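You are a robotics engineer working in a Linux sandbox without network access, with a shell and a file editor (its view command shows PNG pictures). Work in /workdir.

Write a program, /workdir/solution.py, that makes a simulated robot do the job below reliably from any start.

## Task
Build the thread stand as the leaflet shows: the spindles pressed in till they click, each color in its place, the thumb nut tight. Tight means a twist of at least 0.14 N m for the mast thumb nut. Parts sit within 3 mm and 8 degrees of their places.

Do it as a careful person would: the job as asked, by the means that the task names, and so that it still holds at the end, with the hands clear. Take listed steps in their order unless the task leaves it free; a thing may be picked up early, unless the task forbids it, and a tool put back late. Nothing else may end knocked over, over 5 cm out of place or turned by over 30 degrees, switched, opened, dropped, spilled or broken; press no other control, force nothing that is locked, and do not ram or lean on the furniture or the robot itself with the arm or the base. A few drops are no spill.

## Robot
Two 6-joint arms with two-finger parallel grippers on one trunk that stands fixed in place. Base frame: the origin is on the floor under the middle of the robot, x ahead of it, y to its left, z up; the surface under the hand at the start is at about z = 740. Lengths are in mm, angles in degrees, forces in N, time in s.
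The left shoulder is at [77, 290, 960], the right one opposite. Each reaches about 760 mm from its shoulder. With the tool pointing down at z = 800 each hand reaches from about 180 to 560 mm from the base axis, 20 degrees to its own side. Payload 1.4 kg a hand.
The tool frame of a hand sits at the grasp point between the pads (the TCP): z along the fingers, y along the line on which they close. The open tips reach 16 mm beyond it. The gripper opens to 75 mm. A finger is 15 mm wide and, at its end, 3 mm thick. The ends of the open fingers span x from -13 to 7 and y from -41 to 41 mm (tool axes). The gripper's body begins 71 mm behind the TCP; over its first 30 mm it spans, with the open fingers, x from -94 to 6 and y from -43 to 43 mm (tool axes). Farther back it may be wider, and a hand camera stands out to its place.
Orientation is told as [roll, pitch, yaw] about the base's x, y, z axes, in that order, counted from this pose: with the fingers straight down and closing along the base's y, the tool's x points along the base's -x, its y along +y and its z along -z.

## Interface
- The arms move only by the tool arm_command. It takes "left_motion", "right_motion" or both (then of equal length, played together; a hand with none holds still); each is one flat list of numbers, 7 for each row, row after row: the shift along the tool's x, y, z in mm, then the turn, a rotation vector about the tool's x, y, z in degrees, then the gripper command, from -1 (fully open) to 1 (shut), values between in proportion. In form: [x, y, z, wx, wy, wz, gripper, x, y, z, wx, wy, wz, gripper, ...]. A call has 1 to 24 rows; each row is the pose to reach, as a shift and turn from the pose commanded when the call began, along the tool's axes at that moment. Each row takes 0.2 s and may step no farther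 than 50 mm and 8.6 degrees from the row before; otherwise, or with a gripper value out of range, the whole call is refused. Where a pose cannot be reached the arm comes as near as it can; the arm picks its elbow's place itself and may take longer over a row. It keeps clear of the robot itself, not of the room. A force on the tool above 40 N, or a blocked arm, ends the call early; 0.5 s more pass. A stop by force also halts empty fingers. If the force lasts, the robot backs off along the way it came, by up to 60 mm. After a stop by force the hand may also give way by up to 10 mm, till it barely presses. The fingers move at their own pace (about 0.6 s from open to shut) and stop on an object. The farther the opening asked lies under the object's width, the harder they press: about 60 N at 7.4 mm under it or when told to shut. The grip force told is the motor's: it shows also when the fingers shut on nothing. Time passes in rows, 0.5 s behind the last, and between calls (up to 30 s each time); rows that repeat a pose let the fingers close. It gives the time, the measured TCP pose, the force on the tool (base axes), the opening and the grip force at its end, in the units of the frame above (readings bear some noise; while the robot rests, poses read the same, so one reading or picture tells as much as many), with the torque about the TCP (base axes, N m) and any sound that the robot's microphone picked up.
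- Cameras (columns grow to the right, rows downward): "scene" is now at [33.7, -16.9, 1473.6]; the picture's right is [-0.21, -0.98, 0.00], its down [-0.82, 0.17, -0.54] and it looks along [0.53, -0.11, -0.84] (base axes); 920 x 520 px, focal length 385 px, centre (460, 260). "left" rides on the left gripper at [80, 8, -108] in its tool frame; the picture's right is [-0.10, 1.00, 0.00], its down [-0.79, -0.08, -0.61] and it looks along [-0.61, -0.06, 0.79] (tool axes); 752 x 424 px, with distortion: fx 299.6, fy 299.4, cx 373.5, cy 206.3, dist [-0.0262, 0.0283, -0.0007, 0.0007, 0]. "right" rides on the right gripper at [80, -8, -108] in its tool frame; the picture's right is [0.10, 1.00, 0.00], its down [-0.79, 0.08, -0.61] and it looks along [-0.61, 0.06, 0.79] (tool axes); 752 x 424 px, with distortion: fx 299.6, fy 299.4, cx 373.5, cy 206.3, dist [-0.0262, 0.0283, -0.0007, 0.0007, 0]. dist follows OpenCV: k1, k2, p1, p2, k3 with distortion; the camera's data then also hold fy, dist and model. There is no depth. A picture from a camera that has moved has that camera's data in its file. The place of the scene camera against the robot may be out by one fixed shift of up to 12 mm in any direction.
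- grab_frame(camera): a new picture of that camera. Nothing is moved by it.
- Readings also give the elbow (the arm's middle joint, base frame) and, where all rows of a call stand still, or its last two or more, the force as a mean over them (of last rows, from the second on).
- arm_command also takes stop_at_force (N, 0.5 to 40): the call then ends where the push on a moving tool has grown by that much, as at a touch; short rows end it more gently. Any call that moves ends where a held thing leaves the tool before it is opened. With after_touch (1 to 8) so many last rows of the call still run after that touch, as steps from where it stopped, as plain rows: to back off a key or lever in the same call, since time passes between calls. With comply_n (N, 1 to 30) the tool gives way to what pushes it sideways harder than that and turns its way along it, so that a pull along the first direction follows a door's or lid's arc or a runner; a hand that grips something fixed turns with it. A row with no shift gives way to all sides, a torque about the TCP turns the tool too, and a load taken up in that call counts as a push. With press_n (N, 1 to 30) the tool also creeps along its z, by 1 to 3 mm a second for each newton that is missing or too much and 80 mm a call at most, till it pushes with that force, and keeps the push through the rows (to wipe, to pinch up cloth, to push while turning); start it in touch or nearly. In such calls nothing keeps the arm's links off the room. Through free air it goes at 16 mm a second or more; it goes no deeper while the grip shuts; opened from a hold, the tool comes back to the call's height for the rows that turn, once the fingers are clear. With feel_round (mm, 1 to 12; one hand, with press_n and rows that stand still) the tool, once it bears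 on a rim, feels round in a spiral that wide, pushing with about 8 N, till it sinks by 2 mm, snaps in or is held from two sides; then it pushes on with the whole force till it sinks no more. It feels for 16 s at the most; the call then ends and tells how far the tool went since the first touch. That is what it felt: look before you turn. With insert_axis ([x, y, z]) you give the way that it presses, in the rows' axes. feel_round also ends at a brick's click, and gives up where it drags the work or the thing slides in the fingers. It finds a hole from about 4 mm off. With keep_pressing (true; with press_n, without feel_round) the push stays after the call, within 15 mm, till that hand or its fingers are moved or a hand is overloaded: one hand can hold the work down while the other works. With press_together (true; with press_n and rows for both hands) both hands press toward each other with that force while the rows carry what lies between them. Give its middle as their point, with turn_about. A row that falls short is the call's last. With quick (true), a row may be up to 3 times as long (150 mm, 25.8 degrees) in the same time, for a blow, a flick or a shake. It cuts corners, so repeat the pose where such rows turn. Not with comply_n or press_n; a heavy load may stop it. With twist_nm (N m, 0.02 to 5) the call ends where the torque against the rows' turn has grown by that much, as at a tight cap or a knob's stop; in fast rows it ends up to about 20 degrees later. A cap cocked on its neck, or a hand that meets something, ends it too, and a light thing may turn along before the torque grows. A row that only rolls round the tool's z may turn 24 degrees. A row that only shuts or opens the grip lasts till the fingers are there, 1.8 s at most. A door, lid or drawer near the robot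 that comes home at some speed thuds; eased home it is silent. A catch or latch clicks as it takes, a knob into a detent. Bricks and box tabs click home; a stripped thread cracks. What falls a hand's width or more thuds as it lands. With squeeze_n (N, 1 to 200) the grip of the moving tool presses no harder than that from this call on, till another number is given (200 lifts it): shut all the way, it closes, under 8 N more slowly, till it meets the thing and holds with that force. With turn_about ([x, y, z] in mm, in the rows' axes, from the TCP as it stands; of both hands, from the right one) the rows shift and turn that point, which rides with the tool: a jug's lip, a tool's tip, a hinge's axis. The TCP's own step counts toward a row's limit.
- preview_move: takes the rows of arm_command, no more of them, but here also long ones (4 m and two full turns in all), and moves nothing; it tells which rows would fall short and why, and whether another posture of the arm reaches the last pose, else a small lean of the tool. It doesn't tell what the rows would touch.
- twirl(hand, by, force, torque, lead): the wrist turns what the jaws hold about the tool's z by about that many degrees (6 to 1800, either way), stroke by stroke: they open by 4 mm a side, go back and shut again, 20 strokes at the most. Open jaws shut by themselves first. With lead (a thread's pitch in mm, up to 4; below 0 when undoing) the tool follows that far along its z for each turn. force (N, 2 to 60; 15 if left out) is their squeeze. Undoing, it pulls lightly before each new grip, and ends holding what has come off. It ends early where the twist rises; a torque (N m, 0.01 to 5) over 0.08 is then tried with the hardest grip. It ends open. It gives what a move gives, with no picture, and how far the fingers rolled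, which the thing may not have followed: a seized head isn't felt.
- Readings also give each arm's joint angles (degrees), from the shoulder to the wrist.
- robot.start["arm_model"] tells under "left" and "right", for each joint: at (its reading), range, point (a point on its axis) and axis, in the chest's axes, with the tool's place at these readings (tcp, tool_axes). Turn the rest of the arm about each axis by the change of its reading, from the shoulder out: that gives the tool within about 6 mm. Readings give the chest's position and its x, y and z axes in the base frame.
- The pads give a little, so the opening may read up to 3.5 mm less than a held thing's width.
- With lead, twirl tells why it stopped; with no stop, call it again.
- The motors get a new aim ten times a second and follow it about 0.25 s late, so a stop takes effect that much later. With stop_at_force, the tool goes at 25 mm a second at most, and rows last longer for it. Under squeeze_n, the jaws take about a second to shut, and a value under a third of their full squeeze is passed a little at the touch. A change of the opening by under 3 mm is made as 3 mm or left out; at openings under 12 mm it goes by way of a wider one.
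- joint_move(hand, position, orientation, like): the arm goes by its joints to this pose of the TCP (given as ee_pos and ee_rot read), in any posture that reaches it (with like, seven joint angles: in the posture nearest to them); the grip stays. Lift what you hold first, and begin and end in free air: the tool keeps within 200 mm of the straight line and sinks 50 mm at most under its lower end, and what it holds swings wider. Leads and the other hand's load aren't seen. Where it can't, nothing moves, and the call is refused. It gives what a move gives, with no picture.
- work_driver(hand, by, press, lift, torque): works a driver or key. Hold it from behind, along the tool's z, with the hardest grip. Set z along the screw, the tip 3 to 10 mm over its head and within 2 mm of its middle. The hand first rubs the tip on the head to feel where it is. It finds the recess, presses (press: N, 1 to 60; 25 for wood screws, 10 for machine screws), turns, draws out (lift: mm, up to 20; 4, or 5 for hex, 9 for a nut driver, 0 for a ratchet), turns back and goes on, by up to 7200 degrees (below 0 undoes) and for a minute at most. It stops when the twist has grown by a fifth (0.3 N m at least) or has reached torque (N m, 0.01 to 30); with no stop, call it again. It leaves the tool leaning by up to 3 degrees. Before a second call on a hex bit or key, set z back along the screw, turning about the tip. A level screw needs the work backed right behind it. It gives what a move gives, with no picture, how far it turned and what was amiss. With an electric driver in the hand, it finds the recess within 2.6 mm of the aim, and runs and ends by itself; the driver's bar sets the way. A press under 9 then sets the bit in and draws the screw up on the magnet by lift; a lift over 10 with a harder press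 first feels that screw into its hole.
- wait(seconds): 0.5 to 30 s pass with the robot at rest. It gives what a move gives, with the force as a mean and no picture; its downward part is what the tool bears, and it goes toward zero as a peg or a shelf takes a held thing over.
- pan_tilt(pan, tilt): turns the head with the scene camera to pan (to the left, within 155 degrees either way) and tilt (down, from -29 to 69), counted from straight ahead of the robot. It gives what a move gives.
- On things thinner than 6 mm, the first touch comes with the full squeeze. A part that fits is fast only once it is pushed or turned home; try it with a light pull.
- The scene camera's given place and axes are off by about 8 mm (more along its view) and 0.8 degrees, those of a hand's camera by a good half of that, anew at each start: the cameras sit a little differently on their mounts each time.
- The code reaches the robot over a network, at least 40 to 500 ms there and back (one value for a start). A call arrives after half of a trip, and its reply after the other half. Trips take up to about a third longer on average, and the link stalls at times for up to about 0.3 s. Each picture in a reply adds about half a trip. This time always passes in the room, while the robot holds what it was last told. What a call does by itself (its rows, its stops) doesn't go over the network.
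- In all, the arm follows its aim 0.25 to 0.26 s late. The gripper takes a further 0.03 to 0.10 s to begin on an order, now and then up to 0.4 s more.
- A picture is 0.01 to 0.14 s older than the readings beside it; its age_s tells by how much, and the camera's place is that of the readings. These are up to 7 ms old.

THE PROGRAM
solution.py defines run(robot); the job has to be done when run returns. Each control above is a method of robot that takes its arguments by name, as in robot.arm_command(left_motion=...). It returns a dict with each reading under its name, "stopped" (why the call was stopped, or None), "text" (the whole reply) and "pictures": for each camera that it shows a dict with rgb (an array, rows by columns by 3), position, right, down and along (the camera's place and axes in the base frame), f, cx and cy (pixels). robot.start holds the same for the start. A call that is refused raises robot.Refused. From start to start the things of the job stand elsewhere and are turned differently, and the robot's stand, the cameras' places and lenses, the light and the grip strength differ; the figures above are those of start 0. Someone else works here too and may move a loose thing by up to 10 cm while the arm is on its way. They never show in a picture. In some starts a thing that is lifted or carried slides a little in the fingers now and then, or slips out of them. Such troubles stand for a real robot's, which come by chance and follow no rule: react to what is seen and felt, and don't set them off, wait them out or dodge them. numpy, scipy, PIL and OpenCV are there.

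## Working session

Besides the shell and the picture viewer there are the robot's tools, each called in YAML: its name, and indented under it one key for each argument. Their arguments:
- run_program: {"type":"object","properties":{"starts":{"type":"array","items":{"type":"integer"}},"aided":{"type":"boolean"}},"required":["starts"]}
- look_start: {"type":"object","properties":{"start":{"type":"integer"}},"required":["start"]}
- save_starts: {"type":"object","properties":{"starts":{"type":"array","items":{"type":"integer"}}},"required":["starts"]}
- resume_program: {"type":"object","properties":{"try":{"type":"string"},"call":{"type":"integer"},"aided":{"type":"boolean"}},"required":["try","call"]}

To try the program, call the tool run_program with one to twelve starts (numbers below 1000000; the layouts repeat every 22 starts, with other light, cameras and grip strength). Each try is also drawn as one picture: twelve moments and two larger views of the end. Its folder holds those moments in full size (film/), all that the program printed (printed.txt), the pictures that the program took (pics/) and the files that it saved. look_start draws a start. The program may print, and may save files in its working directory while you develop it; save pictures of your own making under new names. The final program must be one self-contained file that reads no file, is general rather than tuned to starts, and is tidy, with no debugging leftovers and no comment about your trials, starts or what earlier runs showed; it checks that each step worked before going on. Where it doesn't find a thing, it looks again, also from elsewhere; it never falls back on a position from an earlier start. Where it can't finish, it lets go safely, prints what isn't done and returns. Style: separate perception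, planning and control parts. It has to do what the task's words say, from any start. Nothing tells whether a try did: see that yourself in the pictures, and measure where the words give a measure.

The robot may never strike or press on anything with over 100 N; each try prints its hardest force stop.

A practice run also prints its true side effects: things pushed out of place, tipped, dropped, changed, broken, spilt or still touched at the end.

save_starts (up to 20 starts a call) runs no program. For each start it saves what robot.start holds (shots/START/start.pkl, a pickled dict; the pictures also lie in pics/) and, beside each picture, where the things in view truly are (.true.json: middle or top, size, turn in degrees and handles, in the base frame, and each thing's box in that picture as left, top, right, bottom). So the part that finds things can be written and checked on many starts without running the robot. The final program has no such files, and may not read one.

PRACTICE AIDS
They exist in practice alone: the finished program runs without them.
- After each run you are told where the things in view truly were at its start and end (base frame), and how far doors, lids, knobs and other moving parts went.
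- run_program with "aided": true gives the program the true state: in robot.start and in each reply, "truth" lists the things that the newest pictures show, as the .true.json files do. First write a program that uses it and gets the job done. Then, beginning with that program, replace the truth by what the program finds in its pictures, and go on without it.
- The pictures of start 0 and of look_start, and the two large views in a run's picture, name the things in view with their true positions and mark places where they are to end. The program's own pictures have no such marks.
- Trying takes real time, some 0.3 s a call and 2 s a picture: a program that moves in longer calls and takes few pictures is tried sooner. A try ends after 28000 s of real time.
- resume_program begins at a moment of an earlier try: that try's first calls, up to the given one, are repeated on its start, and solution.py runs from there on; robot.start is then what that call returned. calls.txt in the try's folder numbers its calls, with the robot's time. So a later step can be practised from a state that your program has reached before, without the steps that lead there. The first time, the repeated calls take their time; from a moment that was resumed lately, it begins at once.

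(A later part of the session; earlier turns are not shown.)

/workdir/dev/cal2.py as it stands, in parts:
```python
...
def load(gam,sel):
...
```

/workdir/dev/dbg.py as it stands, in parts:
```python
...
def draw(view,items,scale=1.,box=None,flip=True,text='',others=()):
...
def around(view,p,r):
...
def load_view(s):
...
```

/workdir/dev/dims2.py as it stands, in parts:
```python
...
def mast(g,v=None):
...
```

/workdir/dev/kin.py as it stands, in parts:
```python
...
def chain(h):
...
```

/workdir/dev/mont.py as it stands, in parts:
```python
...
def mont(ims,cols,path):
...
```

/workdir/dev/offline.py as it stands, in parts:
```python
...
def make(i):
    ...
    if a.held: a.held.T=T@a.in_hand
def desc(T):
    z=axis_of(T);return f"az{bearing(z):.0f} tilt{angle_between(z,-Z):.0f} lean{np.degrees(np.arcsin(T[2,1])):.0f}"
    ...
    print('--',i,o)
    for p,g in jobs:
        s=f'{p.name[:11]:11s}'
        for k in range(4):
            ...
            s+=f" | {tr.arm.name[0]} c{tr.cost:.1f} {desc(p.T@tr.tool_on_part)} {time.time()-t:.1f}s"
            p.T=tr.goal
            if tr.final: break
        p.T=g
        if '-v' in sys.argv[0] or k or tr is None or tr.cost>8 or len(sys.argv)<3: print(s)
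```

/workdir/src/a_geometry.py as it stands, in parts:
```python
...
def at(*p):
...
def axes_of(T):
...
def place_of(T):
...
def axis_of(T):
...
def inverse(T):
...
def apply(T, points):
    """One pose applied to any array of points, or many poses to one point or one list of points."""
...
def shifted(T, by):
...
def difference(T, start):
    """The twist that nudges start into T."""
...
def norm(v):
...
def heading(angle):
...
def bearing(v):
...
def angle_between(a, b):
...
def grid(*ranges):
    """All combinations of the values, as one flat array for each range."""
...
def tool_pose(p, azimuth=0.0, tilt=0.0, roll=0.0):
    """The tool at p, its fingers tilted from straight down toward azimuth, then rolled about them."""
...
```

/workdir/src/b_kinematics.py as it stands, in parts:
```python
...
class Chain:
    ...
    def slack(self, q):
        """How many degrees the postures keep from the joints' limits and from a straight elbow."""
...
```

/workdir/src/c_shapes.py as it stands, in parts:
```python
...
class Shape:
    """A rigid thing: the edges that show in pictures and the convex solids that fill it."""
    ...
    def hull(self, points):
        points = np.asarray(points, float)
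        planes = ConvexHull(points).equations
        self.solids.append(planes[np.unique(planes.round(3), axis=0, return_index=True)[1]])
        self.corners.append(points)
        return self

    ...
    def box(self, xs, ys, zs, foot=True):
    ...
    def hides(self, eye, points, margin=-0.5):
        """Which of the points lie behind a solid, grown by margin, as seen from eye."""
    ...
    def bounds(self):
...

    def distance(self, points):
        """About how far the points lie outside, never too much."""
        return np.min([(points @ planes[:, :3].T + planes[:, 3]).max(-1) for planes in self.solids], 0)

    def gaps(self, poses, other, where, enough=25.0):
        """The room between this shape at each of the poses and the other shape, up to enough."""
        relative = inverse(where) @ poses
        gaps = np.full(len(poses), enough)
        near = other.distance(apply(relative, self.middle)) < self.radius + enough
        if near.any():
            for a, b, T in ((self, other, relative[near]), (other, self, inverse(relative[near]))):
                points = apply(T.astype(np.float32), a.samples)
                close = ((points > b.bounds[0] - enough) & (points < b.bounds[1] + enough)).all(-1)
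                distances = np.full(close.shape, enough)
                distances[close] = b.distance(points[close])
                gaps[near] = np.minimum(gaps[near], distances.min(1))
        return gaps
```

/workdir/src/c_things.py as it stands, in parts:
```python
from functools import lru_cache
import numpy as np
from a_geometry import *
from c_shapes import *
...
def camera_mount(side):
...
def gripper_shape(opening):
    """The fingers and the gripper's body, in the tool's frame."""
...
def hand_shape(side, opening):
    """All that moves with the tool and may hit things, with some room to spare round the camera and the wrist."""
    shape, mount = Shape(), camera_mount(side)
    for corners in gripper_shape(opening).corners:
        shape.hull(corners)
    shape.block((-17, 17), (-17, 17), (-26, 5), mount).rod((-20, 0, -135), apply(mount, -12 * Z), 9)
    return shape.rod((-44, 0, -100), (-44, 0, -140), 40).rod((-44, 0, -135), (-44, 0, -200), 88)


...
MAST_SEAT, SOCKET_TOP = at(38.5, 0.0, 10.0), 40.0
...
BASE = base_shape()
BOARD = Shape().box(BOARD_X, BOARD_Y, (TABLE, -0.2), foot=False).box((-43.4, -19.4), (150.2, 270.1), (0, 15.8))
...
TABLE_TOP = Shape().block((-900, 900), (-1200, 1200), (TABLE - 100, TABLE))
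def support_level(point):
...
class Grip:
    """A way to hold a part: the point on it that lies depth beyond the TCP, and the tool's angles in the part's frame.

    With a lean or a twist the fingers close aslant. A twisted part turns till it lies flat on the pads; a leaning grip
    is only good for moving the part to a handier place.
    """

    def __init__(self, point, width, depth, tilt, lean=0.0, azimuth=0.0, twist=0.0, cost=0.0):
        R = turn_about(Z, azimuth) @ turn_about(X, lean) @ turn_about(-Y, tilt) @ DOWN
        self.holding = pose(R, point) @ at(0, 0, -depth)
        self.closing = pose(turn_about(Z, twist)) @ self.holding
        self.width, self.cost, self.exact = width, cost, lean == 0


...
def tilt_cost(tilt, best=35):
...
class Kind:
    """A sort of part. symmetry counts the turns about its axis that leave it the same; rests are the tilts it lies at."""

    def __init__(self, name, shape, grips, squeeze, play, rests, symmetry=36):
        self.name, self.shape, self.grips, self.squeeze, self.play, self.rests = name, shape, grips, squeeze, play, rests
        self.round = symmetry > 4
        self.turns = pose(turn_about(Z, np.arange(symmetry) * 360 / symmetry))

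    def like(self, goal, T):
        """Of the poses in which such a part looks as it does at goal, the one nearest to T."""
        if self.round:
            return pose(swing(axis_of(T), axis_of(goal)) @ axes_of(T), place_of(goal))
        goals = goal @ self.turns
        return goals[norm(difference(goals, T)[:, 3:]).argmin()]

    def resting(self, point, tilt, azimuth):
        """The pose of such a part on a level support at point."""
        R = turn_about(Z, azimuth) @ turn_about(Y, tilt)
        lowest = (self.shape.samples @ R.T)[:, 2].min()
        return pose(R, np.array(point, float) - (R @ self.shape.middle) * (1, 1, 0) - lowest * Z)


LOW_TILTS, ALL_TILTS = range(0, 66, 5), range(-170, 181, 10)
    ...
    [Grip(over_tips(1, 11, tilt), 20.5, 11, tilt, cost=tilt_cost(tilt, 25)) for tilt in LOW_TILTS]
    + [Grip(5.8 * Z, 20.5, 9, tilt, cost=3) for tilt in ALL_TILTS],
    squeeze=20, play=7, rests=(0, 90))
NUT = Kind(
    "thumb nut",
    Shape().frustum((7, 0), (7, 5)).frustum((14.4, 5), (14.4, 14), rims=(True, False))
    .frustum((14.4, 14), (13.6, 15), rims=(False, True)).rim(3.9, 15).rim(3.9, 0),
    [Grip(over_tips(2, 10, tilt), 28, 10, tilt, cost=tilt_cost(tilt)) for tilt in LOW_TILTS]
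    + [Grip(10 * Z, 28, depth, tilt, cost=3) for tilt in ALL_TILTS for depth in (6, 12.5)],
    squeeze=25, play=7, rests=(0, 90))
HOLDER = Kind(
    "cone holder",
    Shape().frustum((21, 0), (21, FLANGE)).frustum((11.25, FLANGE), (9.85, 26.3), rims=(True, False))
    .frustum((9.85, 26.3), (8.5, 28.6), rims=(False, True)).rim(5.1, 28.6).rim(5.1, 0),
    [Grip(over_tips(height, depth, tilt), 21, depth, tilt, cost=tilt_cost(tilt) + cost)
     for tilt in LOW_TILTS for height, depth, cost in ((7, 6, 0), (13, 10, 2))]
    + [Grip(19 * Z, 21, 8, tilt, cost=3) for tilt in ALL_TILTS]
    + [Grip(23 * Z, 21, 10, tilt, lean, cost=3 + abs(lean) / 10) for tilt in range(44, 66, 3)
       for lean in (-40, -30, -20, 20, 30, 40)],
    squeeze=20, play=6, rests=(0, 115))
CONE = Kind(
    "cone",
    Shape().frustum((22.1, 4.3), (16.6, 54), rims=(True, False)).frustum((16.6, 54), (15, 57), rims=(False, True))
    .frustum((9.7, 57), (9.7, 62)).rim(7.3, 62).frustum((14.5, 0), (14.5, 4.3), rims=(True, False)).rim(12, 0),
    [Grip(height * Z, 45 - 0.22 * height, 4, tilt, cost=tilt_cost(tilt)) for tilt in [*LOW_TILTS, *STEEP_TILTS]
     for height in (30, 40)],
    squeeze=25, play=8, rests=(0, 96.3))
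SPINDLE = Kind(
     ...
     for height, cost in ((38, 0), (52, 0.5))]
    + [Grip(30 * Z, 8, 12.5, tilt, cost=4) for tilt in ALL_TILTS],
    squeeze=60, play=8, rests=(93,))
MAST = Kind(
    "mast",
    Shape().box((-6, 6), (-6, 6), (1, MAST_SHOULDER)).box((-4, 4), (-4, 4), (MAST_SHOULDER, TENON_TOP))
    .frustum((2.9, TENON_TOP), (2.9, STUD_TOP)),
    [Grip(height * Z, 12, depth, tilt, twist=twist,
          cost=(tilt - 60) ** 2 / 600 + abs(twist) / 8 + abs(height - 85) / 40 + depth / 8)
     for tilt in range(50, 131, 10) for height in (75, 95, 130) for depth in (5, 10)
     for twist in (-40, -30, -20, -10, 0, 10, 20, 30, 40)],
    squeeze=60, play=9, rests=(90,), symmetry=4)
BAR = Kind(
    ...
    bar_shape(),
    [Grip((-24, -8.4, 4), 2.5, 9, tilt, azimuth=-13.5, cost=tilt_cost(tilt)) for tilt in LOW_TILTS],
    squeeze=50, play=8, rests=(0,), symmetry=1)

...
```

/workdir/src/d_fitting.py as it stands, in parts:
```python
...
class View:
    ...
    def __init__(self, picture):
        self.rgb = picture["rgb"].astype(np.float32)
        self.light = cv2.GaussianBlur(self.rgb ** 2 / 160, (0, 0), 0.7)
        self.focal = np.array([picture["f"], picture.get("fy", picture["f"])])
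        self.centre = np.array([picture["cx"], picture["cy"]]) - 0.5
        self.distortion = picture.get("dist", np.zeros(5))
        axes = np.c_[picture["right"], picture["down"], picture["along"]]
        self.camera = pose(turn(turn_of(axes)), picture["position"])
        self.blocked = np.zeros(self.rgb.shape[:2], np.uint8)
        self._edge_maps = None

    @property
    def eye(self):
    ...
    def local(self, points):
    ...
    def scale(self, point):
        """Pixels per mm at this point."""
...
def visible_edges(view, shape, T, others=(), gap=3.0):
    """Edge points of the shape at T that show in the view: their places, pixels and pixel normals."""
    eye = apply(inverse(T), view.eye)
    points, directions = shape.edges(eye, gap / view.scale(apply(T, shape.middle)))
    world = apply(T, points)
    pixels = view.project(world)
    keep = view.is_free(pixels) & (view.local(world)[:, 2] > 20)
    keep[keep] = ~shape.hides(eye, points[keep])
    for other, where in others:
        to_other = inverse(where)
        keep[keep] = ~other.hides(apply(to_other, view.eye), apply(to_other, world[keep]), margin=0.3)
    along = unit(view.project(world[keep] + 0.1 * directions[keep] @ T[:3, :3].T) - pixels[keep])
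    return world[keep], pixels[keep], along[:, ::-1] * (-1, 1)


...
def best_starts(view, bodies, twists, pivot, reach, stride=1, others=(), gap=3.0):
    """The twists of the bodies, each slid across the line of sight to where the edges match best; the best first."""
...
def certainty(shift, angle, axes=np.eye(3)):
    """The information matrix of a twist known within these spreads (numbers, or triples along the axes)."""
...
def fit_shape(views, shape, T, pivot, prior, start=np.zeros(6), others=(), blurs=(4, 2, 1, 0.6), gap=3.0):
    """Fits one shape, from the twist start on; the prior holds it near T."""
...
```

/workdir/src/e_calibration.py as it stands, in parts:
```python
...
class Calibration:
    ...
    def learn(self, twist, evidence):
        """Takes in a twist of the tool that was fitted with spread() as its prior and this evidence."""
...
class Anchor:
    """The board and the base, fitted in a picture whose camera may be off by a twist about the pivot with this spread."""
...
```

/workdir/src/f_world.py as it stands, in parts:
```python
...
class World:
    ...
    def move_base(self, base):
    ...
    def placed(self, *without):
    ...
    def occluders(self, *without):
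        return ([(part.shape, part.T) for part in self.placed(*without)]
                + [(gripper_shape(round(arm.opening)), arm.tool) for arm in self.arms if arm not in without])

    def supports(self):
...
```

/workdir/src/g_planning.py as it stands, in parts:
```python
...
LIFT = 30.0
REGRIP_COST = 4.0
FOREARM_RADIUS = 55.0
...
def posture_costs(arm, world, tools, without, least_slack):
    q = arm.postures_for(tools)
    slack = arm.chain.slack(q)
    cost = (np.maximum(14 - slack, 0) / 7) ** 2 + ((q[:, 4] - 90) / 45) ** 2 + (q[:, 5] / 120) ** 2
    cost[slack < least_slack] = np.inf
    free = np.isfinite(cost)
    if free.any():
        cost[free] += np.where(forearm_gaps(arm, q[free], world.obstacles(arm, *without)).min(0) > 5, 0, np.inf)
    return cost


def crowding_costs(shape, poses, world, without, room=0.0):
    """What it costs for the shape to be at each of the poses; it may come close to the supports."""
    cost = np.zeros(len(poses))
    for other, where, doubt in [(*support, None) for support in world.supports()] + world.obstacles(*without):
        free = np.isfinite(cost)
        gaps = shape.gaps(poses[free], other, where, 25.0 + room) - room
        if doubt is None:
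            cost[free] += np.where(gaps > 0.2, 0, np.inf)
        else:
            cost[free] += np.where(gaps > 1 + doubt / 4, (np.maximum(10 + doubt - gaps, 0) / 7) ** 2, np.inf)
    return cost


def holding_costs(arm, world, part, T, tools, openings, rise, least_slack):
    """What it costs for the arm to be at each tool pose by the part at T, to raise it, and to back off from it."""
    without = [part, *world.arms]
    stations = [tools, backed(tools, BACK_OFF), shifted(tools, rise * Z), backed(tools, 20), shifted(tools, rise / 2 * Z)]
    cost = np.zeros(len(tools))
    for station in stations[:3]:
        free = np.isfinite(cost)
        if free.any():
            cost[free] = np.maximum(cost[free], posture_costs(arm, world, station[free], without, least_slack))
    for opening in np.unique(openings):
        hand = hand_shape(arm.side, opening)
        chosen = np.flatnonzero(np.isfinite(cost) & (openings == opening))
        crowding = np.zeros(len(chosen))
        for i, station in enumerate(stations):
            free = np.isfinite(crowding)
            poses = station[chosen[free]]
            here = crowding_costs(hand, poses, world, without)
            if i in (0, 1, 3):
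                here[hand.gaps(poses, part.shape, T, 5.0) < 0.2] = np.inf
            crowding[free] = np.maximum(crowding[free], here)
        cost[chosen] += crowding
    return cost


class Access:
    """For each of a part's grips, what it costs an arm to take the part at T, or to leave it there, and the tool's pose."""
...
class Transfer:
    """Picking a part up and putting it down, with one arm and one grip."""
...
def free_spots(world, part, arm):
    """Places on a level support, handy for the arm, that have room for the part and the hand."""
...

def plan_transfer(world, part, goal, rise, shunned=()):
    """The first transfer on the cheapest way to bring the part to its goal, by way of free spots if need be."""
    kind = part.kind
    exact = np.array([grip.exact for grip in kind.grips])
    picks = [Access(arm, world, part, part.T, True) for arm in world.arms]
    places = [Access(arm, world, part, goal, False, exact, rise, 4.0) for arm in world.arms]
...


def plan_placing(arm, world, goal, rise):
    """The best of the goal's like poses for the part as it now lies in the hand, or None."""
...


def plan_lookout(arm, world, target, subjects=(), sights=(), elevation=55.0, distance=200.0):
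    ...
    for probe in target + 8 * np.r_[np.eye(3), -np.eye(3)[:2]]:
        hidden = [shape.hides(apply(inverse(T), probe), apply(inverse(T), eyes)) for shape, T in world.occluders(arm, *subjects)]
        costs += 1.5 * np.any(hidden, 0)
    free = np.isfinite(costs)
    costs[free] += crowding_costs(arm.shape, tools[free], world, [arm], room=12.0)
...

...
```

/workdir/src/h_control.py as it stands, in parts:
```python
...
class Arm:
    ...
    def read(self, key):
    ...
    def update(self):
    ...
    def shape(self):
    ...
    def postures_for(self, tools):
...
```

```bash
cd /workdir && python3 - <<'E'
s=open('src/c_shapes.py').read()
a=s.index('    def distance(self, points):')
s=s[:a]+'''    def distance(self, points):
        """About how far the points lie outside, never too much."""
        columns = points.reshape(-1, 3).T
        outside = [(planes[:, :3] @ columns + planes[:, 3:]).max(0) for planes in self.solids]
        return np.min(outside, 0).reshape(points.shape[:-1])

    def gaps(self, poses, other, where, enough=25.0):
        """The room between this shape at each of the poses and the other shape, up to enough."""
        relative = inverse(where) @ poses
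        gaps = np.full(len(poses), enough)
        near = np.flatnonzero(other.distance(apply(relative, self.middle)) < self.radius + enough)
        for a, b, T in ((self, other, relative[near]), (other, self, inverse(relative[near]))):
            within = b.distance(apply(T, a.middle)) < a.radius + enough
            samples = np.c_[a.samples, np.ones(len(a.samples))].T.astype(np.float32)
            x, y, z = (T[within, i].astype(np.float32) @ samples for i in range(3))
            low, high = np.float32(b.bounds[0] - enough), np.float32(b.bounds[1] + enough)
            close = (x > low[0]) & (x < high[0]) & (y > low[1]) & (y < high[1]) & (z > low[2]) & (z < high[2])
            np.minimum.at(gaps, near[within][close.nonzero()[0]], b.distance(np.c_[x[close], y[close], z[close]]))
        return gaps
'''
s=s.replace("self.solids.append(planes[np.unique(planes.round(3), axis=0, return_index=True)[1]])","self.solids.append(planes[np.unique(planes.round(3), axis=0, return_index=True)[1]])")
open('src/c_shapes.py','w').write(s)
s=open('src/g_planning.py').read()
s=s.replace('''+ (q[:, 5] / 120) ** 2
''','''+ (q[:, 5] / 100) ** 2 + (q[:, 0] / 50) ** 4
''')
s=s.replace('gaps = shape.gaps(poses[free], other, where, 25.0 + room) - room','gaps = shape.gaps(poses[free], other, where, room + (1.0 if doubt is None else 10 + doubt)) - room')
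s=s.replace('part.shape, T, 5.0) < 0.2]','part.shape, T, 1.0) < 0.2]')
open('src/g_planning.py','w').write(s)
E
export OMP_NUM_THREADS=1 OPENBLAS_NUM_THREADS=1; time python3 dev/offline.py 20;  (python3 dev/offline.py 0 1 2 3 4 5 6 7 8 9 10 > /tmp/a.txt & python3 dev/offline.py 11 12 13 14 15 16 17 18 19 21 > /tmp/b.txt; wait; cat /tmp/a.txt /tmp/b.txt)
```

```text
-- 20 [454.5 -70.  751. ]
bobbin      | r c2.8 az-0 tilt49 lean0 0.6s
mast        | l c8.0 az27 tilt22 lean20 0.5s
spindle     | l c0.7 az-10 tilt35 lean0 0.8s
spindle     | l c1.1 az-10 tilt40 lean0 0.8s
spindle     | l c1.0 az-20 tilt35 lean0 0.7s
cone holder | l c1.0 az-12 tilt45 lean0 0.8s
cone holder | l c1.5 az-5 tilt40 lean0 0.8s
cone holder | l c1.7 az-1 tilt40 lean0 1.0s
red cone    | r c0.4 az-21 tilt35 lean0 1.1s
yellow cone | r c0.3 az25 tilt40 lean0 0.8s
blue cone   | r c0.1 az-1 tilt35 lean0 0.8s
guide bar   | r c1.1 az-14 tilt30 lean0 0.1s
thumb nut   | r c3.2 az90 tilt50 lean0 0.3s
-- 0 [ 504.5 -121.   751. ]
mast        | l c12.0 az0 tilt30 lean30 0.8s
cone holder NONE [729.   48.8 754. ]
-- 1 [554.5 -21.  751. ]
mast        | l c11.1 az0 tilt30 lean30 0.4s
-- 2 [454.5  30.  751. ]
-- 3 [ 504.5 -121.   751. ]
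mast        | l c12.0 az0 tilt30 lean30 0.7s
cone holder NONE [700.2  81.  760.9]
red cone    | r c4.8 az-140 tilt12 lean-10 1.9s | l c4.6 az-160 tilt28 lean-10 0.6s
-- 4 [ 504.5 -121.   751. ]
mast        | l c12.0 az0 tilt30 lean30 0.7s
thumb nut   | r c3.0 az-0 tilt52 lean0 0.8s | r c0.8 az-20 tilt40 lean0 0.4s
-- 5 [454.5 -70.  751. ]
-- 6 [504.5 -71.  751. ]
mast        | l c11.3 az0 tilt30 lean30 0.4s
cone holder NONE [730.2  29.9 754. ]
blue cone   | r c4.8 az-48 tilt11 lean-10 1.8s | r c2.4 az73 tilt33 lean10 0.7s
-- 7 [504.5 -71.  751. ]
mast        | l c10.3 az0 tilt30 lean30 0.4s
-- 8 [454.5  80.  751. ]
-- 9 [ 504.5 -121.   751. ]
mast        | l c12.0 az0 tilt30 lean30 0.8s
yellow cone | r c5.4 az148 tilt17 lean-10 1.7s | r c6.3 az-25 tilt28 lean-10 0.6s
thumb nut   NONE [ 628.  -165.2  758. ]
-- 10 [504.5 -20.  751. ]
mast        | l c9.2 az0 tilt20 lean20 0.4s
yellow cone | r c5.1 az-2 tilt24 lean0 1.6s | r c6.2 az-70 tilt28 lean-10 0.5s
-- 11 [504.5  29.  751. ]
-- 12 [504.5  80.  751. ]
guide bar   NONE [ 626.9 -120.   763. ]
-- 13 [454.5 -20.  751. ]
-- 14 [ 504.5 -121.   751. ]
mast        | l c12.0 az0 tilt30 lean30 0.7s
cone holder NONE [698.2  59.  761.9]
-- 15 [ 504.5 -121.   751. ]
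mast        | l c12.0 az0 tilt30 lean30 0.7s
-- 16 [504.5 -21.  751. ]
mast        | l c9.3 az0 tilt20 lean20 0.4s
cone holder NONE [743.9 -72.8 754. ]
yellow cone | r c5.2 az-10 tilt17 lean-10 1.8s | r c6.2 az-70 tilt28 lean-10 0.6s
-- 17 [504.5  80.  751. ]
guide bar   NONE [ 626.9 -120.   763. ]
-- 18 [ 504.5 -121.   751. ]
mast        | l c7.7 az0 tilt30 lean30 0.9s | l c6.1 az0 tilt0 lean0 0.4s
-- 19 [ 504.5 -121.   751. ]
mast        | l c12.0 az0 tilt30 lean30 0.7s
-- 21 [504.5 -70.  751. ]
mast        | l c10.3 az0 tilt30 lean30 0.5s
cone holder | r c7.0 az4 tilt53 lean20 1.5s | r c0.9 az40 tilt40 lean0 1.2s
red cone    | r c4.6 az35 tilt17 lean-10 2.0s | r c4.0 az0 tilt4 lean0 1.8s | r c4.0 az0 tilt4 lean0 1.9s | r c4.0 az0 tilt4 lean0 1.7s
real	0m9.642s
user	0m8.646s
sys	0m0.433s
```

```bash
cd /workdir && cat > dev/t.py <<'E'
from offline import *
import g_planning as G
for i,xy in ((0,(729,49)),(3,(700,81)),(6,(730,30)),(14,(698,59)),(16,(744,-73)),(21,(748,-134)),(18,(735,-178)),(9,(628,-165))):
    w,o=make(i);p=min(w.parts,key=lambda p:norm((p.middle+o)[:2]-xy));s=f'{i} {p.name} world{p.middle} '
    allp=list(w.parts);mast=[q for q in allp if q.kind is MAST][0]
    def acc():
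        r=[]
        for a in w.arms:
            A=Access(a,w,p,p.T,True);c=A.costs+[g.cost for g in p.kind.grips];b=c.argmin()
            if A.usable.any(): r.append(f"{a.name[0]} n{A.usable.sum()} c{c[b]:.1f} {desc(A.tools[b])} sl{a.chain.slack(a.postures_for(A.tools[b])):.1f}")
        return str(r)
    w.parts=[p];s+='\n  alone '+acc()
    w.parts=allp;s+='\n  start '+acc()
    mast.T=MAST_SEAT;s+='\n  mast up '+acc()
    w.parts=[q for q in allp if q.kind is not HOLDER or q is p];s+='\n  no holders '+acc()
    print(s)
E
export OMP_NUM_THREADS=1 OPENBLAS_NUM_THREADS=1; cd dev; python3 t.py
```

```text
0 cone holder world[224.5 169.8   3. ] 
  alone []
  start []
  mast up []
  no holders []
3 cone holder world[195.7 202.    9.9] 
  alone ['l n1 c4.0 az-26 tilt48 lean-8 sl7.7']
  start ['l n1 c4.4 az-13 tilt46 lean-4 sl6.5']
  mast up ['l n1 c4.4 az-13 tilt46 lean-4 sl6.5']
  no holders ['l n1 c4.0 az-26 tilt48 lean-8 sl7.7']
6 cone holder world[225.7 100.9   3. ] 
  alone []
  start []
  mast up []
  no holders []
14 cone holder world[193.7 180.   10.9] 
  alone []
  start []
  mast up []
  no holders []
16 cone holder world[239.4 -51.8   3. ] 
  alone []
  start []
  mast up []
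  no holders []
21 cone holder world[243.7 -63.9   3. ] 
  alone ['r n2 c6.7 az4 tilt53 lean20 sl5.3']
  start ['r n1 c6.7 az4 tilt53 lean20 sl5.3']
  mast up ['r n1 c6.7 az4 tilt53 lean20 sl5.3']
  no holders ['r n1 c6.7 az4 tilt53 lean20 sl5.3']
18 cone holder world[230.7 -57.2   3. ] 
  alone ['r n9 c1.4 az11 tilt50 lean0 sl7.8']
  start ['r n9 c1.5 az11 tilt50 lean0 sl7.8']
  mast up ['r n8 c1.5 az11 tilt50 lean0 sl7.8']
  no holders ['r n8 c1.5 az11 tilt50 lean0 sl7.8']
9 thumb nut world[123.5 -44.2   7. ] 
  alone ['r n9 c0.0 az10 tilt35 lean0 sl18.4']
  start ['r n9 c0.0 az10 tilt35 lean0 sl18.4']
  mast up ['r n8 c0.5 az50 tilt40 lean0 sl17.4']
  no holders ['r n8 c0.5 az50 tilt40 lean0 sl17.4']
```

```bash
cd /workdir && cat > dev/t.py <<'E'
from dbg import *
from c_things import *
S=pickle.load(open('/workdir/runs/012_start20/shots.pkl','rb'));ims=[]
cube=Shape().box((-12,12),(-12,12),(-24,0))
for s in S:
    if 'other' in s:
        v=load_view(s);v.blocked[:]=0;C=s['other']@camera_mount(-1)
        ims.append(draw(v,[(cube,C)],5,around(v,place_of(C),32),text=str(v.local(place_of(C)).round())))
mont(ims,3,'/workdir/v/m.png')
E
cd dev; python3 t.py
```

```text
(no output)
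```

View /workdir/v/m.png

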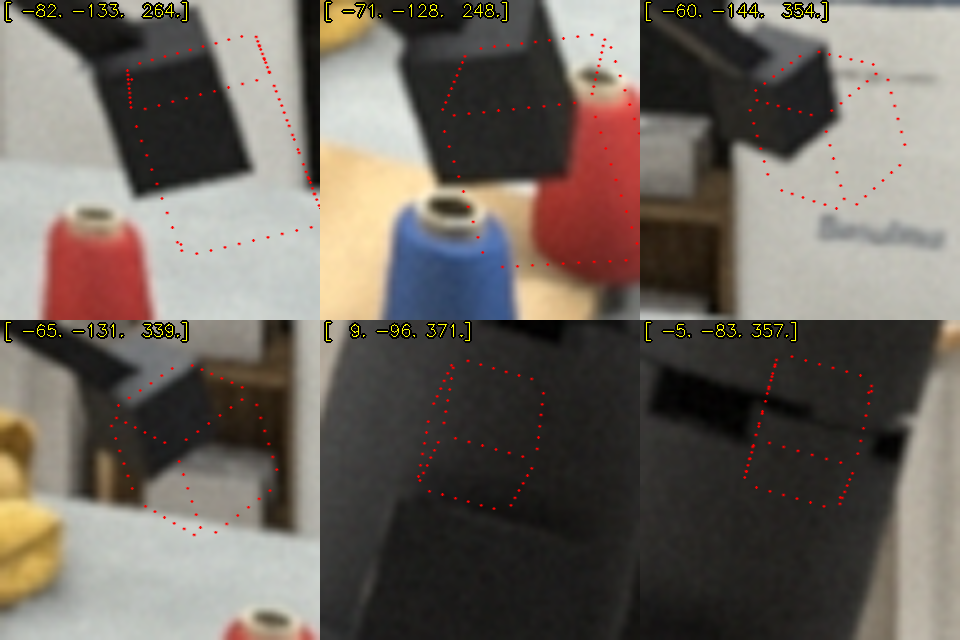

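```bash
cd /workdir && sed -i 's/shape.block((-17, 17), (-17, 17), (-26, 5), mount).rod((-20, 0, -135), apply(mount, -12 \* Z), 9)/shape.block((-12, 12), (-12, 12), (-26, -1), mount).rod((-20, 0, -135), apply(mount, -14 * Z), 8)/' src/c_things.py && cat > dev/t.py <<'E'
from offline import *
import g_planning as G
w,o=make(6);p=min(w.parts,key=lambda p:norm((p.middle+o)[:2]-(730,30)));w.parts=[p];a=w.arms[0]
az=bearing(p.middle-a.shoulder);rows=[]
t,ro,h,d=grid(range(50,72,2),range(-60,61,10),(19,21,23,25),(8,10,12,14))
tools=tool_pose(np.zeros(3),az,t,ro);tools=shifted(tools,place_of(p.T)+h[:,None]*Z-d[:,None]*axis_of(tools))
hand=hand_shape(1,32)
g1=hand.gaps(tools,BOARD,np.eye(4));g2=hand.gaps(tools,p.shape,p.T);g3=hand.gaps(tools,TABLE_TOP,np.eye(4))
def margin(T):
    m=np.full(len(T),-99.)
    for e in range(-20,40): m[a.chain.slack(a.postures_for(shifted(T,e*heading(az))))>1.5]=e
    return m
ok=(g1>0)&(g2>0);m=margin(tools[ok])
for inc in (0,10,20,30,40,50):
  for dd in (8,10,12,14):
    i=np.abs(np.degrees(np.arcsin(tools[ok][:,2,1])));k=np.flatnonzero((i<=inc+.1)&(d[ok]==dd))
    if len(k): b=k[m[k].argmax()];print('incl<=',inc,'depth',dd,'margin',m[b],'tilt',t[ok][b],'roll',ro[ok][b],'h',h[ok][b],'gaps',g1[ok][b].round(1),g2[ok][b].round(1))
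E
cd dev; python3 t.py
```

```text
incl<= 0 depth 8 margin -12.0 tilt 54 roll 0 h 23 gaps 0.7 4.5
incl<= 0 depth 10 margin -11.0 tilt 54 roll 0 h 23 gaps 1.9 4.9
incl<= 0 depth 12 margin -9.0 tilt 54 roll 0 h 21 gaps 1.0 4.7
incl<= 0 depth 14 margin -1.0 tilt 56 roll 0 h 25 gaps 0.2 5.1
incl<= 10 depth 8 margin -12.0 tilt 54 roll -10 h 23 gaps 0.8 3.6
incl<= 10 depth 10 margin -10.0 tilt 54 roll -10 h 21 gaps 0.0 3.8
incl<= 10 depth 12 margin -2.0 tilt 56 roll 10 h 25 gaps 0.1 3.5
incl<= 10 depth 14 margin -1.0 tilt 56 roll -10 h 25 gaps 0.3 4.7
incl<= 20 depth 8 margin -5.0 tilt 56 roll 20 h 25 gaps 1.6 1.8
incl<= 20 depth 10 margin -3.0 tilt 56 roll 20 h 23 gaps 0.7 1.9
incl<= 20 depth 12 margin -2.0 tilt 56 roll -20 h 25 gaps 0.1 2.5
incl<= 20 depth 14 margin 0.0 tilt 56 roll -20 h 25 gaps 1.2 2.6
incl<= 30 depth 8 margin -5.0 tilt 56 roll 20 h 25 gaps 1.6 1.8
incl<= 30 depth 10 margin -3.0 tilt 56 roll 20 h 23 gaps 0.7 1.9
incl<= 30 depth 12 margin 6.0 tilt 58 roll 30 h 25 gaps 4.5 0.5
incl<= 30 depth 14 margin 7.0 tilt 58 roll 30 h 21 gaps 1.5 1.0
incl<= 40 depth 8 margin -5.0 tilt 56 roll 20 h 25 gaps 1.6 1.8
incl<= 40 depth 10 margin -3.0 tilt 56 roll 20 h 23 gaps 0.7 1.9
incl<= 40 depth 12 margin 6.0 tilt 58 roll 30 h 25 gaps 4.5 0.5
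incl<= 40 depth 14 margin 7.0 tilt 58 roll 30 h 21 gaps 1.5 1.0
incl<= 50 depth 8 margin -5.0 tilt 56 roll 20 h 25 gaps 1.6 1.8
incl<= 50 depth 10 margin -3.0 tilt 56 roll 20 h 23 gaps 0.7 1.9
incl<= 50 depth 12 margin 6.0 tilt 58 roll 30 h 25 gaps 4.5 0.5
incl<= 50 depth 14 margin 7.0 tilt 58 roll 30 h 21 gaps 1.5 1.0
```

```bash
cd /workdir && python3 - <<'E'
def sub(path,old,new,count=1):
    s=open(path).read();assert old in s,(path,old);open(path,'w').write(s.replace(old,new,count))
T='src/c_things.py'
sub(T,'''    With a lean or a twist the fingers close aslant. A twisted part turns till it lies flat on the pads; a leaning grip
    is only good for moving the part to a handier place.
''','''    With a twist, the part turns till it lies flat on the pads. A makeshift grip only serves to move it to a handier place.
''')
sub(T,'twist=0.0, cost=0.0):','twist=0.0, cost=0.0, makeshift=False):')
sub(T,'self.width, self.cost, self.exact = width, cost, lean == 0','self.width, self.cost, self.makeshift = width, cost, makeshift')
sub(T,'''    + [Grip(19 * Z, 21, 8, tilt, cost=3) for tilt in ALL_TILTS]
    + [Grip(23 * Z, 21, 10, tilt, lean, cost=3 + abs(lean) / 10) for tilt in range(44, 66, 3)
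       for lean in (-40, -30, -20, 20, 30, 40)],''','''    + [Grip(19 * Z, 21, 8, tilt, cost=3, makeshift=True) for tilt in ALL_TILTS]
    + [Grip(height * Z, 21, depth, tilt, lean, cost=(abs(lean) / 25) ** 2 + depth / 2, makeshift=True)
       for tilt in range(20, 90, 3) for lean in (-45, -35, -20, 0, 20, 35, 45) for height, depth in ((21, 9), (23, 13))],''')
sub(T,'Grip(5.8 * Z, 20.5, 9, tilt, cost=3)','Grip(5.8 * Z, 20.5, 9, tilt, cost=4)')
sub(T,'Grip(10 * Z, 28, depth, tilt, cost=3)','Grip(10 * Z, 28, depth, tilt, cost=4, makeshift=True)')
sub(T,'Grip(30 * Z, 8, 12.5, tilt, cost=4)','Grip(30 * Z, 8, 12.5, tilt, cost=4, makeshift=True)')
sub(T,'cost=(tilt - 60) ** 2 / 600 + abs(twist) / 8 + abs(height - 85) / 40 + depth / 8)','cost=((tilt - 60) / 40) ** 2 + (twist / 25) ** 2 + abs(height - 95) / 40 + (depth - 5) / 8)')
sub(T,'''    [Grip((-24, -8.4, 4), 2.5, 9, tilt, azimuth=-13.5, cost=tilt_cost(tilt)) for tilt in LOW_TILTS],''',
'''    [Grip((-24, -8.4, 4), 2.5, depth, tilt, lean, azimuth=-13.5, cost=tilt_cost(tilt, 40) + (lean / 30) ** 2 + cost)
     for tilt in LOW_TILTS for lean in steps(40, 10) for depth, cost in ((8, 0), (13, 3))],''')
s=open('src/g_planning.py').read()
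a=s.index('def plan_transfer');b=s.index('def plan_placing')
s=s[:a]+'''def plan_staging(world, part, places, shunned=(), limit=np.inf):
    """The best transfer to a free spot, given the accesses to the goal; None unless all in all it costs under limit."""
    kind, best = part.kind, None
    sound = np.array([not grip.makeshift for grip in kind.grips])
    handy = np.array([grip.cost < 1 for grip in kind.grips])
    picks = [Access(arm, world, part, part.T, True) for arm in world.arms]
    for tilt in kind.rests:
        azimuths = [0] if tilt == 0 and kind.round else range(0, 360, 30)
        for pick in (pick for pick in picks if pick.usable.any()):
            for spot in free_spots(world, part, pick.arm)[:3 if len(azimuths) == 1 else 2]:
                for rest in (kind.resting(spot, tilt, azimuth) for azimuth in azimuths):
                    first = Transfer(part, pick, Access(pick.arm, world, part, rest, False, pick.usable), False, shunned)
                    if first.cost + REGRIP_COST >= limit:
                        continue
                    again = [Access(arm, world, part, rest, True, sound) for arm in world.arms]
                    onward = [Transfer(part, *pair, True).cost for pair in zip(again, places)]
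                    onward += [3 * REGRIP_COST + access.costs[handy].min() for access in again] + [9 * REGRIP_COST]
                    if first.cost + REGRIP_COST + min(onward) < limit:
                        best, limit = first, first.cost + REGRIP_COST + min(onward)
        if best and limit < 9 * REGRIP_COST:
            break
    return best


def plan_transfer(world, part, goal, rise, shunned=()):
    """The first transfer on the cheapest way to bring the part to its goal, or None."""
    sound = np.array([not grip.makeshift for grip in part.kind.grips])
    places = [Access(arm, world, part, goal, False, sound, rise, 4.0) for arm in world.arms]
    direct = min((Transfer(part, Access(place.arm, world, part, part.T, True, place.usable), place, True, shunned)
                  for place in places), key=lambda transfer: transfer.cost)
    staging = plan_staging(world, part, places, shunned, direct.cost) if direct.cost > 1.5 * REGRIP_COST else None
    return staging or (direct if np.isfinite(direct.cost) else None)


def stays_handy(world, part, stand):
    """Whether a hand could still take the part well with all of the stand (shapes and poses) built."""
    later = copy.copy(world)
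    later.fixtures = world.fixtures + [(shape, T, 1.0) for shape, T in stand]
    later.parts = [other for other in world.parts if other.kind is part.kind]
    sound = np.array([not grip.makeshift for grip in part.kind.grips])
    return any(Access(arm, later, part, part.T, True, sound).costs.min() < 4 for arm in world.arms)


'''+s[b:]
s=s.replace('REGRIP_COST = 4.0','REGRIP_COST = 7.0').replace('import numpy as np\n','import copy\nimport numpy as np\n',1)
open('src/g_planning.py','w').write(s)
sub('dev/offline.py','''    for p,g in jobs:
        s=''','''    stand=[(p.shape,g) for p,g in jobs];awk=[p for p,g in jobs if p.kind in(HOLDER,CONE,NUT) and not stays_handy(w,p,stand)]
    for p,g in jobs:
        for q in list(awk):
            if q is p: awk.remove(q);continue
            t=time.time();tr=plan_staging(w,q,[]);print('   early',q.name,q.middle+o,'before',p.name,tr and f"{tr.arm.name[0]} c{tr.cost:.1f} {desc(q.T@tr.tool_on_part)} to {place_of(tr.goal)+o} {time.time()-t:.1f}s")
            if tr: q.T=tr.goal;awk.remove(q)
        s=''')
sub('dev/offline.py','tr.cost>8','tr.cost>9')
E
export OMP_NUM_THREADS=1 OPENBLAS_NUM_THREADS=1; (python3 dev/offline.py 0 1 2 3 4 5 6 7 8 9 10 > /tmp/a.txt & python3 dev/offline.py 11 12 13 14 15 16 17 18 19 20 21 > /tmp/b.txt; wait; cat /tmp/a.txt /tmp/b.txt | sed 's/\.\( \|\]\)/\1/g; s/  */ /g')
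```

```text
-- 0 [ 504.5 -121 751 ]
 early cone holder [729 48.8 754 ] before bobbin l c8.3 az-12 tilt56 lean-20 to [459.8 340 740 ] 1.7s
-- 1 [554.5 -21 751 ]
-- 2 [454.5 30 751 ]
-- 3 [ 504.5 -121 751 ]
 early cone holder [700.2 81 760.9] before bobbin l c6.5 az4 tilt57 lean18 to [460 327.1 760.7] 1.8s
cone holder | l c3.5 az-154 tilt10 lean9 2.4s | l c3.0 az180 tilt5 lean0 1.9s | l c3.0 az180 tilt5 lean0 1.9s | l c3.0 az180 tilt5 lean0 1.9s
red cone | r c4.8 az-140 tilt12 lean-10 5.7s | l c2.4 az-136 tilt38 lean-10 0.5s
-- 4 [ 504.5 -121 751 ]
 early thumb nut [ 418.9 -296 752.9] before mast r c4.2 az-0 tilt52 lean0 to [ 379.8 -320 740 ] 0.8s
-- 5 [454.5 -70 751 ]
-- 6 [504.5 -71 751 ]
 early cone holder [730.2 29.9 754 ] before bobbin None
 early cone holder [730.2 29.9 754 ] before mast None
 early cone holder [730.2 29.9 754 ] before spindle l c10.4 az-26 tilt56 lean20 to [419.8 400 740 ] 1.6s
blue cone | r c4.6 az-48 tilt11 lean-10 6.1s | r c2.2 az-103 tilt33 lean-10 0.8s
-- 7 [504.5 -71 751 ]
-- 8 [454.5 80 751 ]
-- 9 [ 504.5 -121 751 ]
 early thumb nut [ 628 -165.2 758 ] before bobbin r c0.0 az10 tilt35 lean0 to [ 499.8 -320 751 ] 0.9s
yellow cone | r c5.3 az-179 tilt11 lean-10 5.8s | r c2.0 az90 tilt36 lean0 0.5s
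-- 10 [504.5 -20 751 ]
yellow cone | r c4.2 az-2 tilt4 lean0 6.0s | r c2.1 az-150 tilt31 lean0 0.5s
-- 11 [504.5 29 751 ]
-- 12 [504.5 80 751 ]
-- 13 [454.5 -20 751 ]
-- 14 [ 504.5 -121 751 ]
 early cone holder [698.2 59 761.9] before bobbin l c6.5 az-31 tilt55 lean6 to [460 327.1 760.7] 1.8s
 early thumb nut [ 414 -404 753.8] before bobbin r c6.4 az3 tilt10 lean-10 to [293.5 43.8 754.4] 2.5s
cone holder | l c3.5 az-154 tilt10 lean9 2.2s | l c3.0 az180 tilt5 lean0 2.1s | l c3.0 az180 tilt5 lean0 2.0s | l c3.0 az180 tilt5 lean0 2.3s
thumb nut | l c4.8 az-120 tilt20 lean-20 6.5s | l c2.9 az-150 tilt25 lean0 0.2s
-- 15 [ 504.5 -121 751 ]
-- 16 [504.5 -21 751 ]
 early cone holder [743.9 -72.8 754 ] before bobbin r c10.3 az14 tilt56 lean20 to [339.8 -20 740 ] 1.7s
yellow cone | r c4.2 az-43 tilt11 lean-10 7.7s | r c2.4 az-160 tilt28 lean-10 0.8s
-- 17 [504.5 80 751 ]
-- 18 [ 504.5 -121 751 ]
 early cone holder [ 735.2 -178.2 754 ] before bobbin r c1.6 az11 tilt50 lean0 to [ 359.8 -400 740 ] 2.1s
mast | l c4.1 az0 tilt30 lean30 3.5s | l c4.3 az0 tilt0 lean0 0.4s
-- 19 [ 504.5 -121 751 ]
-- 20 [454.5 -70 751 ]
-- 21 [504.5 -70 751 ]
 early cone holder [ 748.2 -133.9 754 ] before bobbin r c7.1 az4 tilt53 lean20 to [ 359.8 -100 740 ] 1.8s
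red cone | r c4.8 az35 tilt17 lean-10 7.0s | r c2.2 az-150 tilt31 lean0 0.5s
```

```bash
cd /workdir && python3 - <<'E'
def sub(path,old,new,count=1):
    s=open(path).read();assert old in s,(path,old);open(path,'w').write(s.replace(old,new,count))
T='src/c_things.py'
sub(T,'''    """A sort of part. symmetry counts the turns about its axis that leave it the same; rests are the tilts it lies at."""

    def __init__(self, name, shape, grips, squeeze, play, rests, symmetry=36):
        self.name, self.shape, self.grips, self.squeeze, self.play, self.rests = name, shape, grips, squeeze, play, rests
''','''    """A sort of part.

    play is the room that the open fingers leave it on each side. rests maps the tilts at which it may be set down to
    the tilts at which it then lies. symmetry counts the turns about its axis that leave it the same.
    """

    def __init__(self, name, shape, grips, squeeze, play, rests, symmetry=36):
        self.name, self.shape, self.grips, self.squeeze, self.play, self.rests = name, shape, grips, squeeze, play, rests
        self.sound = np.array([not grip.makeshift for grip in grips])
''')
sub(T,'squeeze=20, play=7, rests=(0, 90))','squeeze=20, play=7, rests={0: 0, 25: 0, 90: 90})')
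sub(T,'squeeze=25, play=7, rests=(0, 90))','squeeze=25, play=7, rests={0: 0, 20: 0, 90: 90})')
sub(T,'rests=(0, 115))','rests={0: 0, 28: 0, 115: 115})')
sub(T,'rests=(0, 96.3))','rests={0: 0, 96.3: 96.3})')
sub(T,'rests=(93,))','rests={93: 93})')
sub(T,'rests=(90,),','rests={90: 90},')
sub(T,'rests=(0,),','rests={0: 0},')
G='src/g_planning.py'
s=open(G).read()
s=s.replace("    sound = np.array([not grip.makeshift for grip in kind.grips])\n","").replace("    sound = np.array([not grip.makeshift for grip in part.kind.grips])\n","")
s=s.replace("rest, True, sound)","lying, True, kind.sound)").replace("False, sound, rise","False, part.kind.sound, rise").replace("part.T, True, sound)","part.T, True, part.kind.sound)")
s=s.replace("for tilt in kind.rests:","for tilt, last_tilt in kind.rests.items():")
s=s.replace("for rest in (kind.resting(spot, tilt, azimuth) for azimuth in azimuths):\n","for azimuth in azimuths:\n                    rest, lying = kind.resting(spot, tilt, azimuth), kind.resting(spot, last_tilt, azimuth)\n")
s=s.replace("    staging = plan_staging(world, part, places, shunned, direct.cost) if direct.cost > 1.5 * REGRIP_COST else None","    is_good = direct.cost < (1.5 if part.kind.round else 4) * REGRIP_COST\n    staging = None if is_good else plan_staging(world, part, places, shunned, direct.cost)")
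open(G,'w').write(s)
sub('dev/offline.py',"            p.T=tr.goal\n","            p.T=settled(p,tr.goal)\n")
sub('dev/offline.py',"q.T=tr.goal;","q.T=settled(q,tr.goal);")
sub('dev/offline.py',"def desc(","def settled(p,T):\n    if 5<angle_between(axis_of(T),Z)<40: m=apply(T,p.shape.middle);return p.kind.resting([m[0],m[1],support_level(m)],0,0)\n    return T\ndef desc(")
E
cat > src/i_sight.py <<'E'
import numpy as np
from a_geometry import *
from c_things import *
from d_fitting import *
from e_calibration import *
from f_world import *
from trace import trace

# ======================================================================== perception: the parts in the hands' cameras

FOUND = 0.35  # the least share of a part's edges that must show where they should


def look(world, arm):
    """A picture from the arm's camera, placed by the board and the base; it also improves the arm's calibration."""
    spread = arm.calibration.spread()
    view = arm.view()
    anchor = Anchor(view, place_of(arm.tool), spread, world, world.occluders(arm))
    if anchor.holds:
        arm.calibration.learn(difference(anchor.correction @ arm.tool, arm.tool), anchor.evidence)
        arm.update()
        view.camera = arm.tool @ arm.mount
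        world.move_base(anchor.base)
        world.base_covariance = anchor.base_covariance
    view.anchored, view.arm = anchor.holds, arm
    trace("look", view, anchor)
    return view


def refit(world, part, views, pivot, prior, reach, twists=(np.zeros(6),)):
    """The best fit of the part near its known pose; the first view is searched that many mm round."""
    others = world.occluders(part, *(view.arm for view in views if view.arm is not None and len(views) == 1))
    pixels = int(reach * views[0].scale(pivot))
    starts = [np.zeros(6)]
    if pixels:
        starts += best_starts(views[0], [(part.shape, part.T)], twists, pivot, pixels, 1 + pixels // 20, others)[:2]
    fits = [fit_shape(views, part.shape, part.T, pivot, prior, start, others, (4, 2, 1.2, 0.8, 0.6), 2.0) for start in starts]
    fit = max(fits, key=lambda fit: fit.support - 0.003 * fit.values @ prior @ fit.values)
    trace("refit", part, views, fit)
    return fit if fit.support > FOUND and fit.count > 15 else None


def refit_lying(world, part, view):
    """Corrects the pose of a loose part by a new view and the earlier ones. Tells whether it is still there."""
    is_level = angle_between(axis_of(part.T), Z) < 3
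    prior = certainty((part.doubt + 3, part.doubt + 3, 1.5), (0.7, 0.7, 2) if is_level else 4)
    fit = refit(world, part, [view], part.middle, prior, part.doubt + 8)
    if fit and part.views and norm(fit.values[:3]) < 4:
        fit = refit(world, part, [view, *part.views], part.middle, prior, 0)
    else:
        part.views = []
    if fit:
        part.T, part.doubt, part.views = fit.T, 2.0, [view, *part.views[:2]]
    return fit is not None


def refit_held(world, arm, views):
    """Corrects how the part lies in the hand. Tells whether it was seen there."""
    axes = axes_of(arm.tool)
    twists = [np.r_[0, 0, 0, axes[:, 1] * angle] for angle in steps(16, 4)]
    fit = refit(world, arm.held, views, place_of(arm.tool), certainty((2, 1, 2), (2.5, 4, 2.5), axes), 8, twists)
    if fit:
        arm.in_hand = inverse(arm.tool) @ fit.T
        arm.update()
    return fit is not None


def refit_seated(world, part, views):
    """Corrects how a part that sits on the stand leans. Tells whether it was seen there."""
    fit = refit(world, part, views, place_of(part.T), certainty(0.4, 1.0), 0)
    if fit:
        part.T, part.seat = fit.T, inverse(world.base) @ fit.T
    return fit is not None
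E
mv /dev/null /dev/null 2>/dev/null; sed -i 's/^from trace import trace/from tracing import trace/' src/i_sight.py
export OMP_NUM_THREADS=1 OPENBLAS_NUM_THREADS=1; python3 dev/offline.py 3 14 18 | sed 's/\.\( \|\]\)/\1/g; s/  */ /g'
```

```text
-- 3 [ 504.5 -121 751 ]
 early cone holder [700.2 81 760.9] before bobbin l c4.4 az-13 tilt46 lean-4 to [453.1 340 749.9] 9.4s
red cone | r c4.8 az-140 tilt12 lean-10 6.4s | l c2.4 az-136 tilt38 lean-10 0.6s
-- 14 [ 504.5 -121 751 ]
 early cone holder [698.2 59 761.9] before bobbin l c5.2 az0 tilt54 lean0 to [454 336.5 749.9] 8.6s
 early thumb nut [ 414 -404 753.8] before bobbin r c6.4 az3 tilt10 lean-10 to [293.5 43.8 754.4] 3.3s
thumb nut | r c5.4 az107 tilt28 lean20 6.2s | r c1.0 az40 tilt40 lean0 0.2s
-- 18 [ 504.5 -121 751 ]
 early cone holder [ 735.2 -178.2 754 ] before bobbin r c1.6 az11 tilt50 lean0 to [ 359.8 -400 740 ] 2.3s
mast | l c4.1 az0 tilt30 lean30 2.6s | l c4.3 az0 tilt0 lean0 0.4s
```

```bash
cd /workdir && python3 - <<'E'
def sub(path,old,new,count=1):
    s=open(path).read();assert old in s,(path,old);open(path,'w').write(s.replace(old,new,count))
sub('src/f_world.py','''        return ([(part.shape, part.T) for part in self.placed(*without)]
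                + [(gripper_shape(round(arm.opening)), arm.tool) for arm in self.arms if arm not in without])
''','''        return [(part.shape, part.T) for part in self.placed(*without)]

    def stand(self):
        return [(BOARD, np.eye(4)), (BASE, self.base)]

    def grippers(self, *without):
        return [(gripper_shape(round(arm.opening)), arm.tool) for arm in self.arms if arm not in without]
''')
sub('src/d_fitting.py','        self._edge_maps = None\n','        self.occluders, self._edge_maps = [], None\n')
sub('src/d_fitting.py','    for other, where in others:\n','    for other, where in [*others, *view.occluders]:\n')
sub('src/g_planning.py','''        hidden = [shape.hides(apply(inverse(T), probe), apply(inverse(T), eyes)) for shape, T in world.occluders(arm, *subjects)]
''','''        hidden = [shape.hides(apply(inverse(T), probe), apply(inverse(T), eyes))
                  for shape, T in world.occluders(*subjects) + world.grippers(arm)]
''')
sub('src/i_sight.py','''    view = arm.view()
    anchor = Anchor(view, place_of(arm.tool), spread, world, world.occluders(arm))''','''    view = arm.view()
    view.occluders = world.grippers(arm)
    anchor = Anchor(view, place_of(arm.tool), spread, world, world.occluders())''')
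sub('src/i_sight.py','    view.anchored, view.arm = anchor.holds, arm\n    trace("look", view, anchor)','    view.anchored = anchor.holds\n    trace("look", arm, view, anchor)')
sub('src/i_sight.py','world.occluders(part, *(view.arm for view in views if view.arm is not None and len(views) == 1))','world.occluders(part) + world.stand()')
E
cat > dev/t.py <<'E'
from offline import *
w,o=make(18);p=[q for q in w.parts if q.kind is MAST][0];a=w.arms[0]
for name,A in(('pick',Access(a,w,p,p.T,True)),('place',Access(a,w,p,MAST_SEAT,False,True,42,4.))):
    print(name,sorted({(int(norm(place_of(g.holding@at(0,0,0))[2:])),int(round(angle_between(axis_of(g.holding),-Z))),int(round(bearing(g.closing[:3,1])-90)),round(c,1)) for g,c in zip(MAST.grips,A.costs) if c<np.inf and (name=='pick' or (g.closing==g.holding).all())}))
E
cd dev; python3 t.py | sed 's/np.float64//g'
```

```text
pick [(71, 110, 20, (1.6)), (75, 90, 30, (0.9)), (91, 110, 20, (1.7)), (95, 90, 30, (1.7))]
place [(75, 80, 0, (2.4)), (76, 70, 0, (1.8)), (76, 80, 0, (2.4)), (78, 70, 0, (1.8)), (80, 60, 0, (2.1)), (95, 80, 0, (2.1)), (96, 70, 0, (1.8)), (96, 80, 0, (2.1)), (97, 60, 0, (2.2)), (98, 70, 0, (1.8)), (100, 60, 0, (2.2)), (128, 100, 0, (3.9)), (129, 100, 0, (4.3)), (130, 80, 0, (2.1)), (130, 90, 0, (2.2)), (131, 70, 0, (1.8)), (131, 80, 0, (2.1)), (132, 60, 0, (2.2)), (133, 70, 0, (1.8)), (135, 60, 0, (2.2))]
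```

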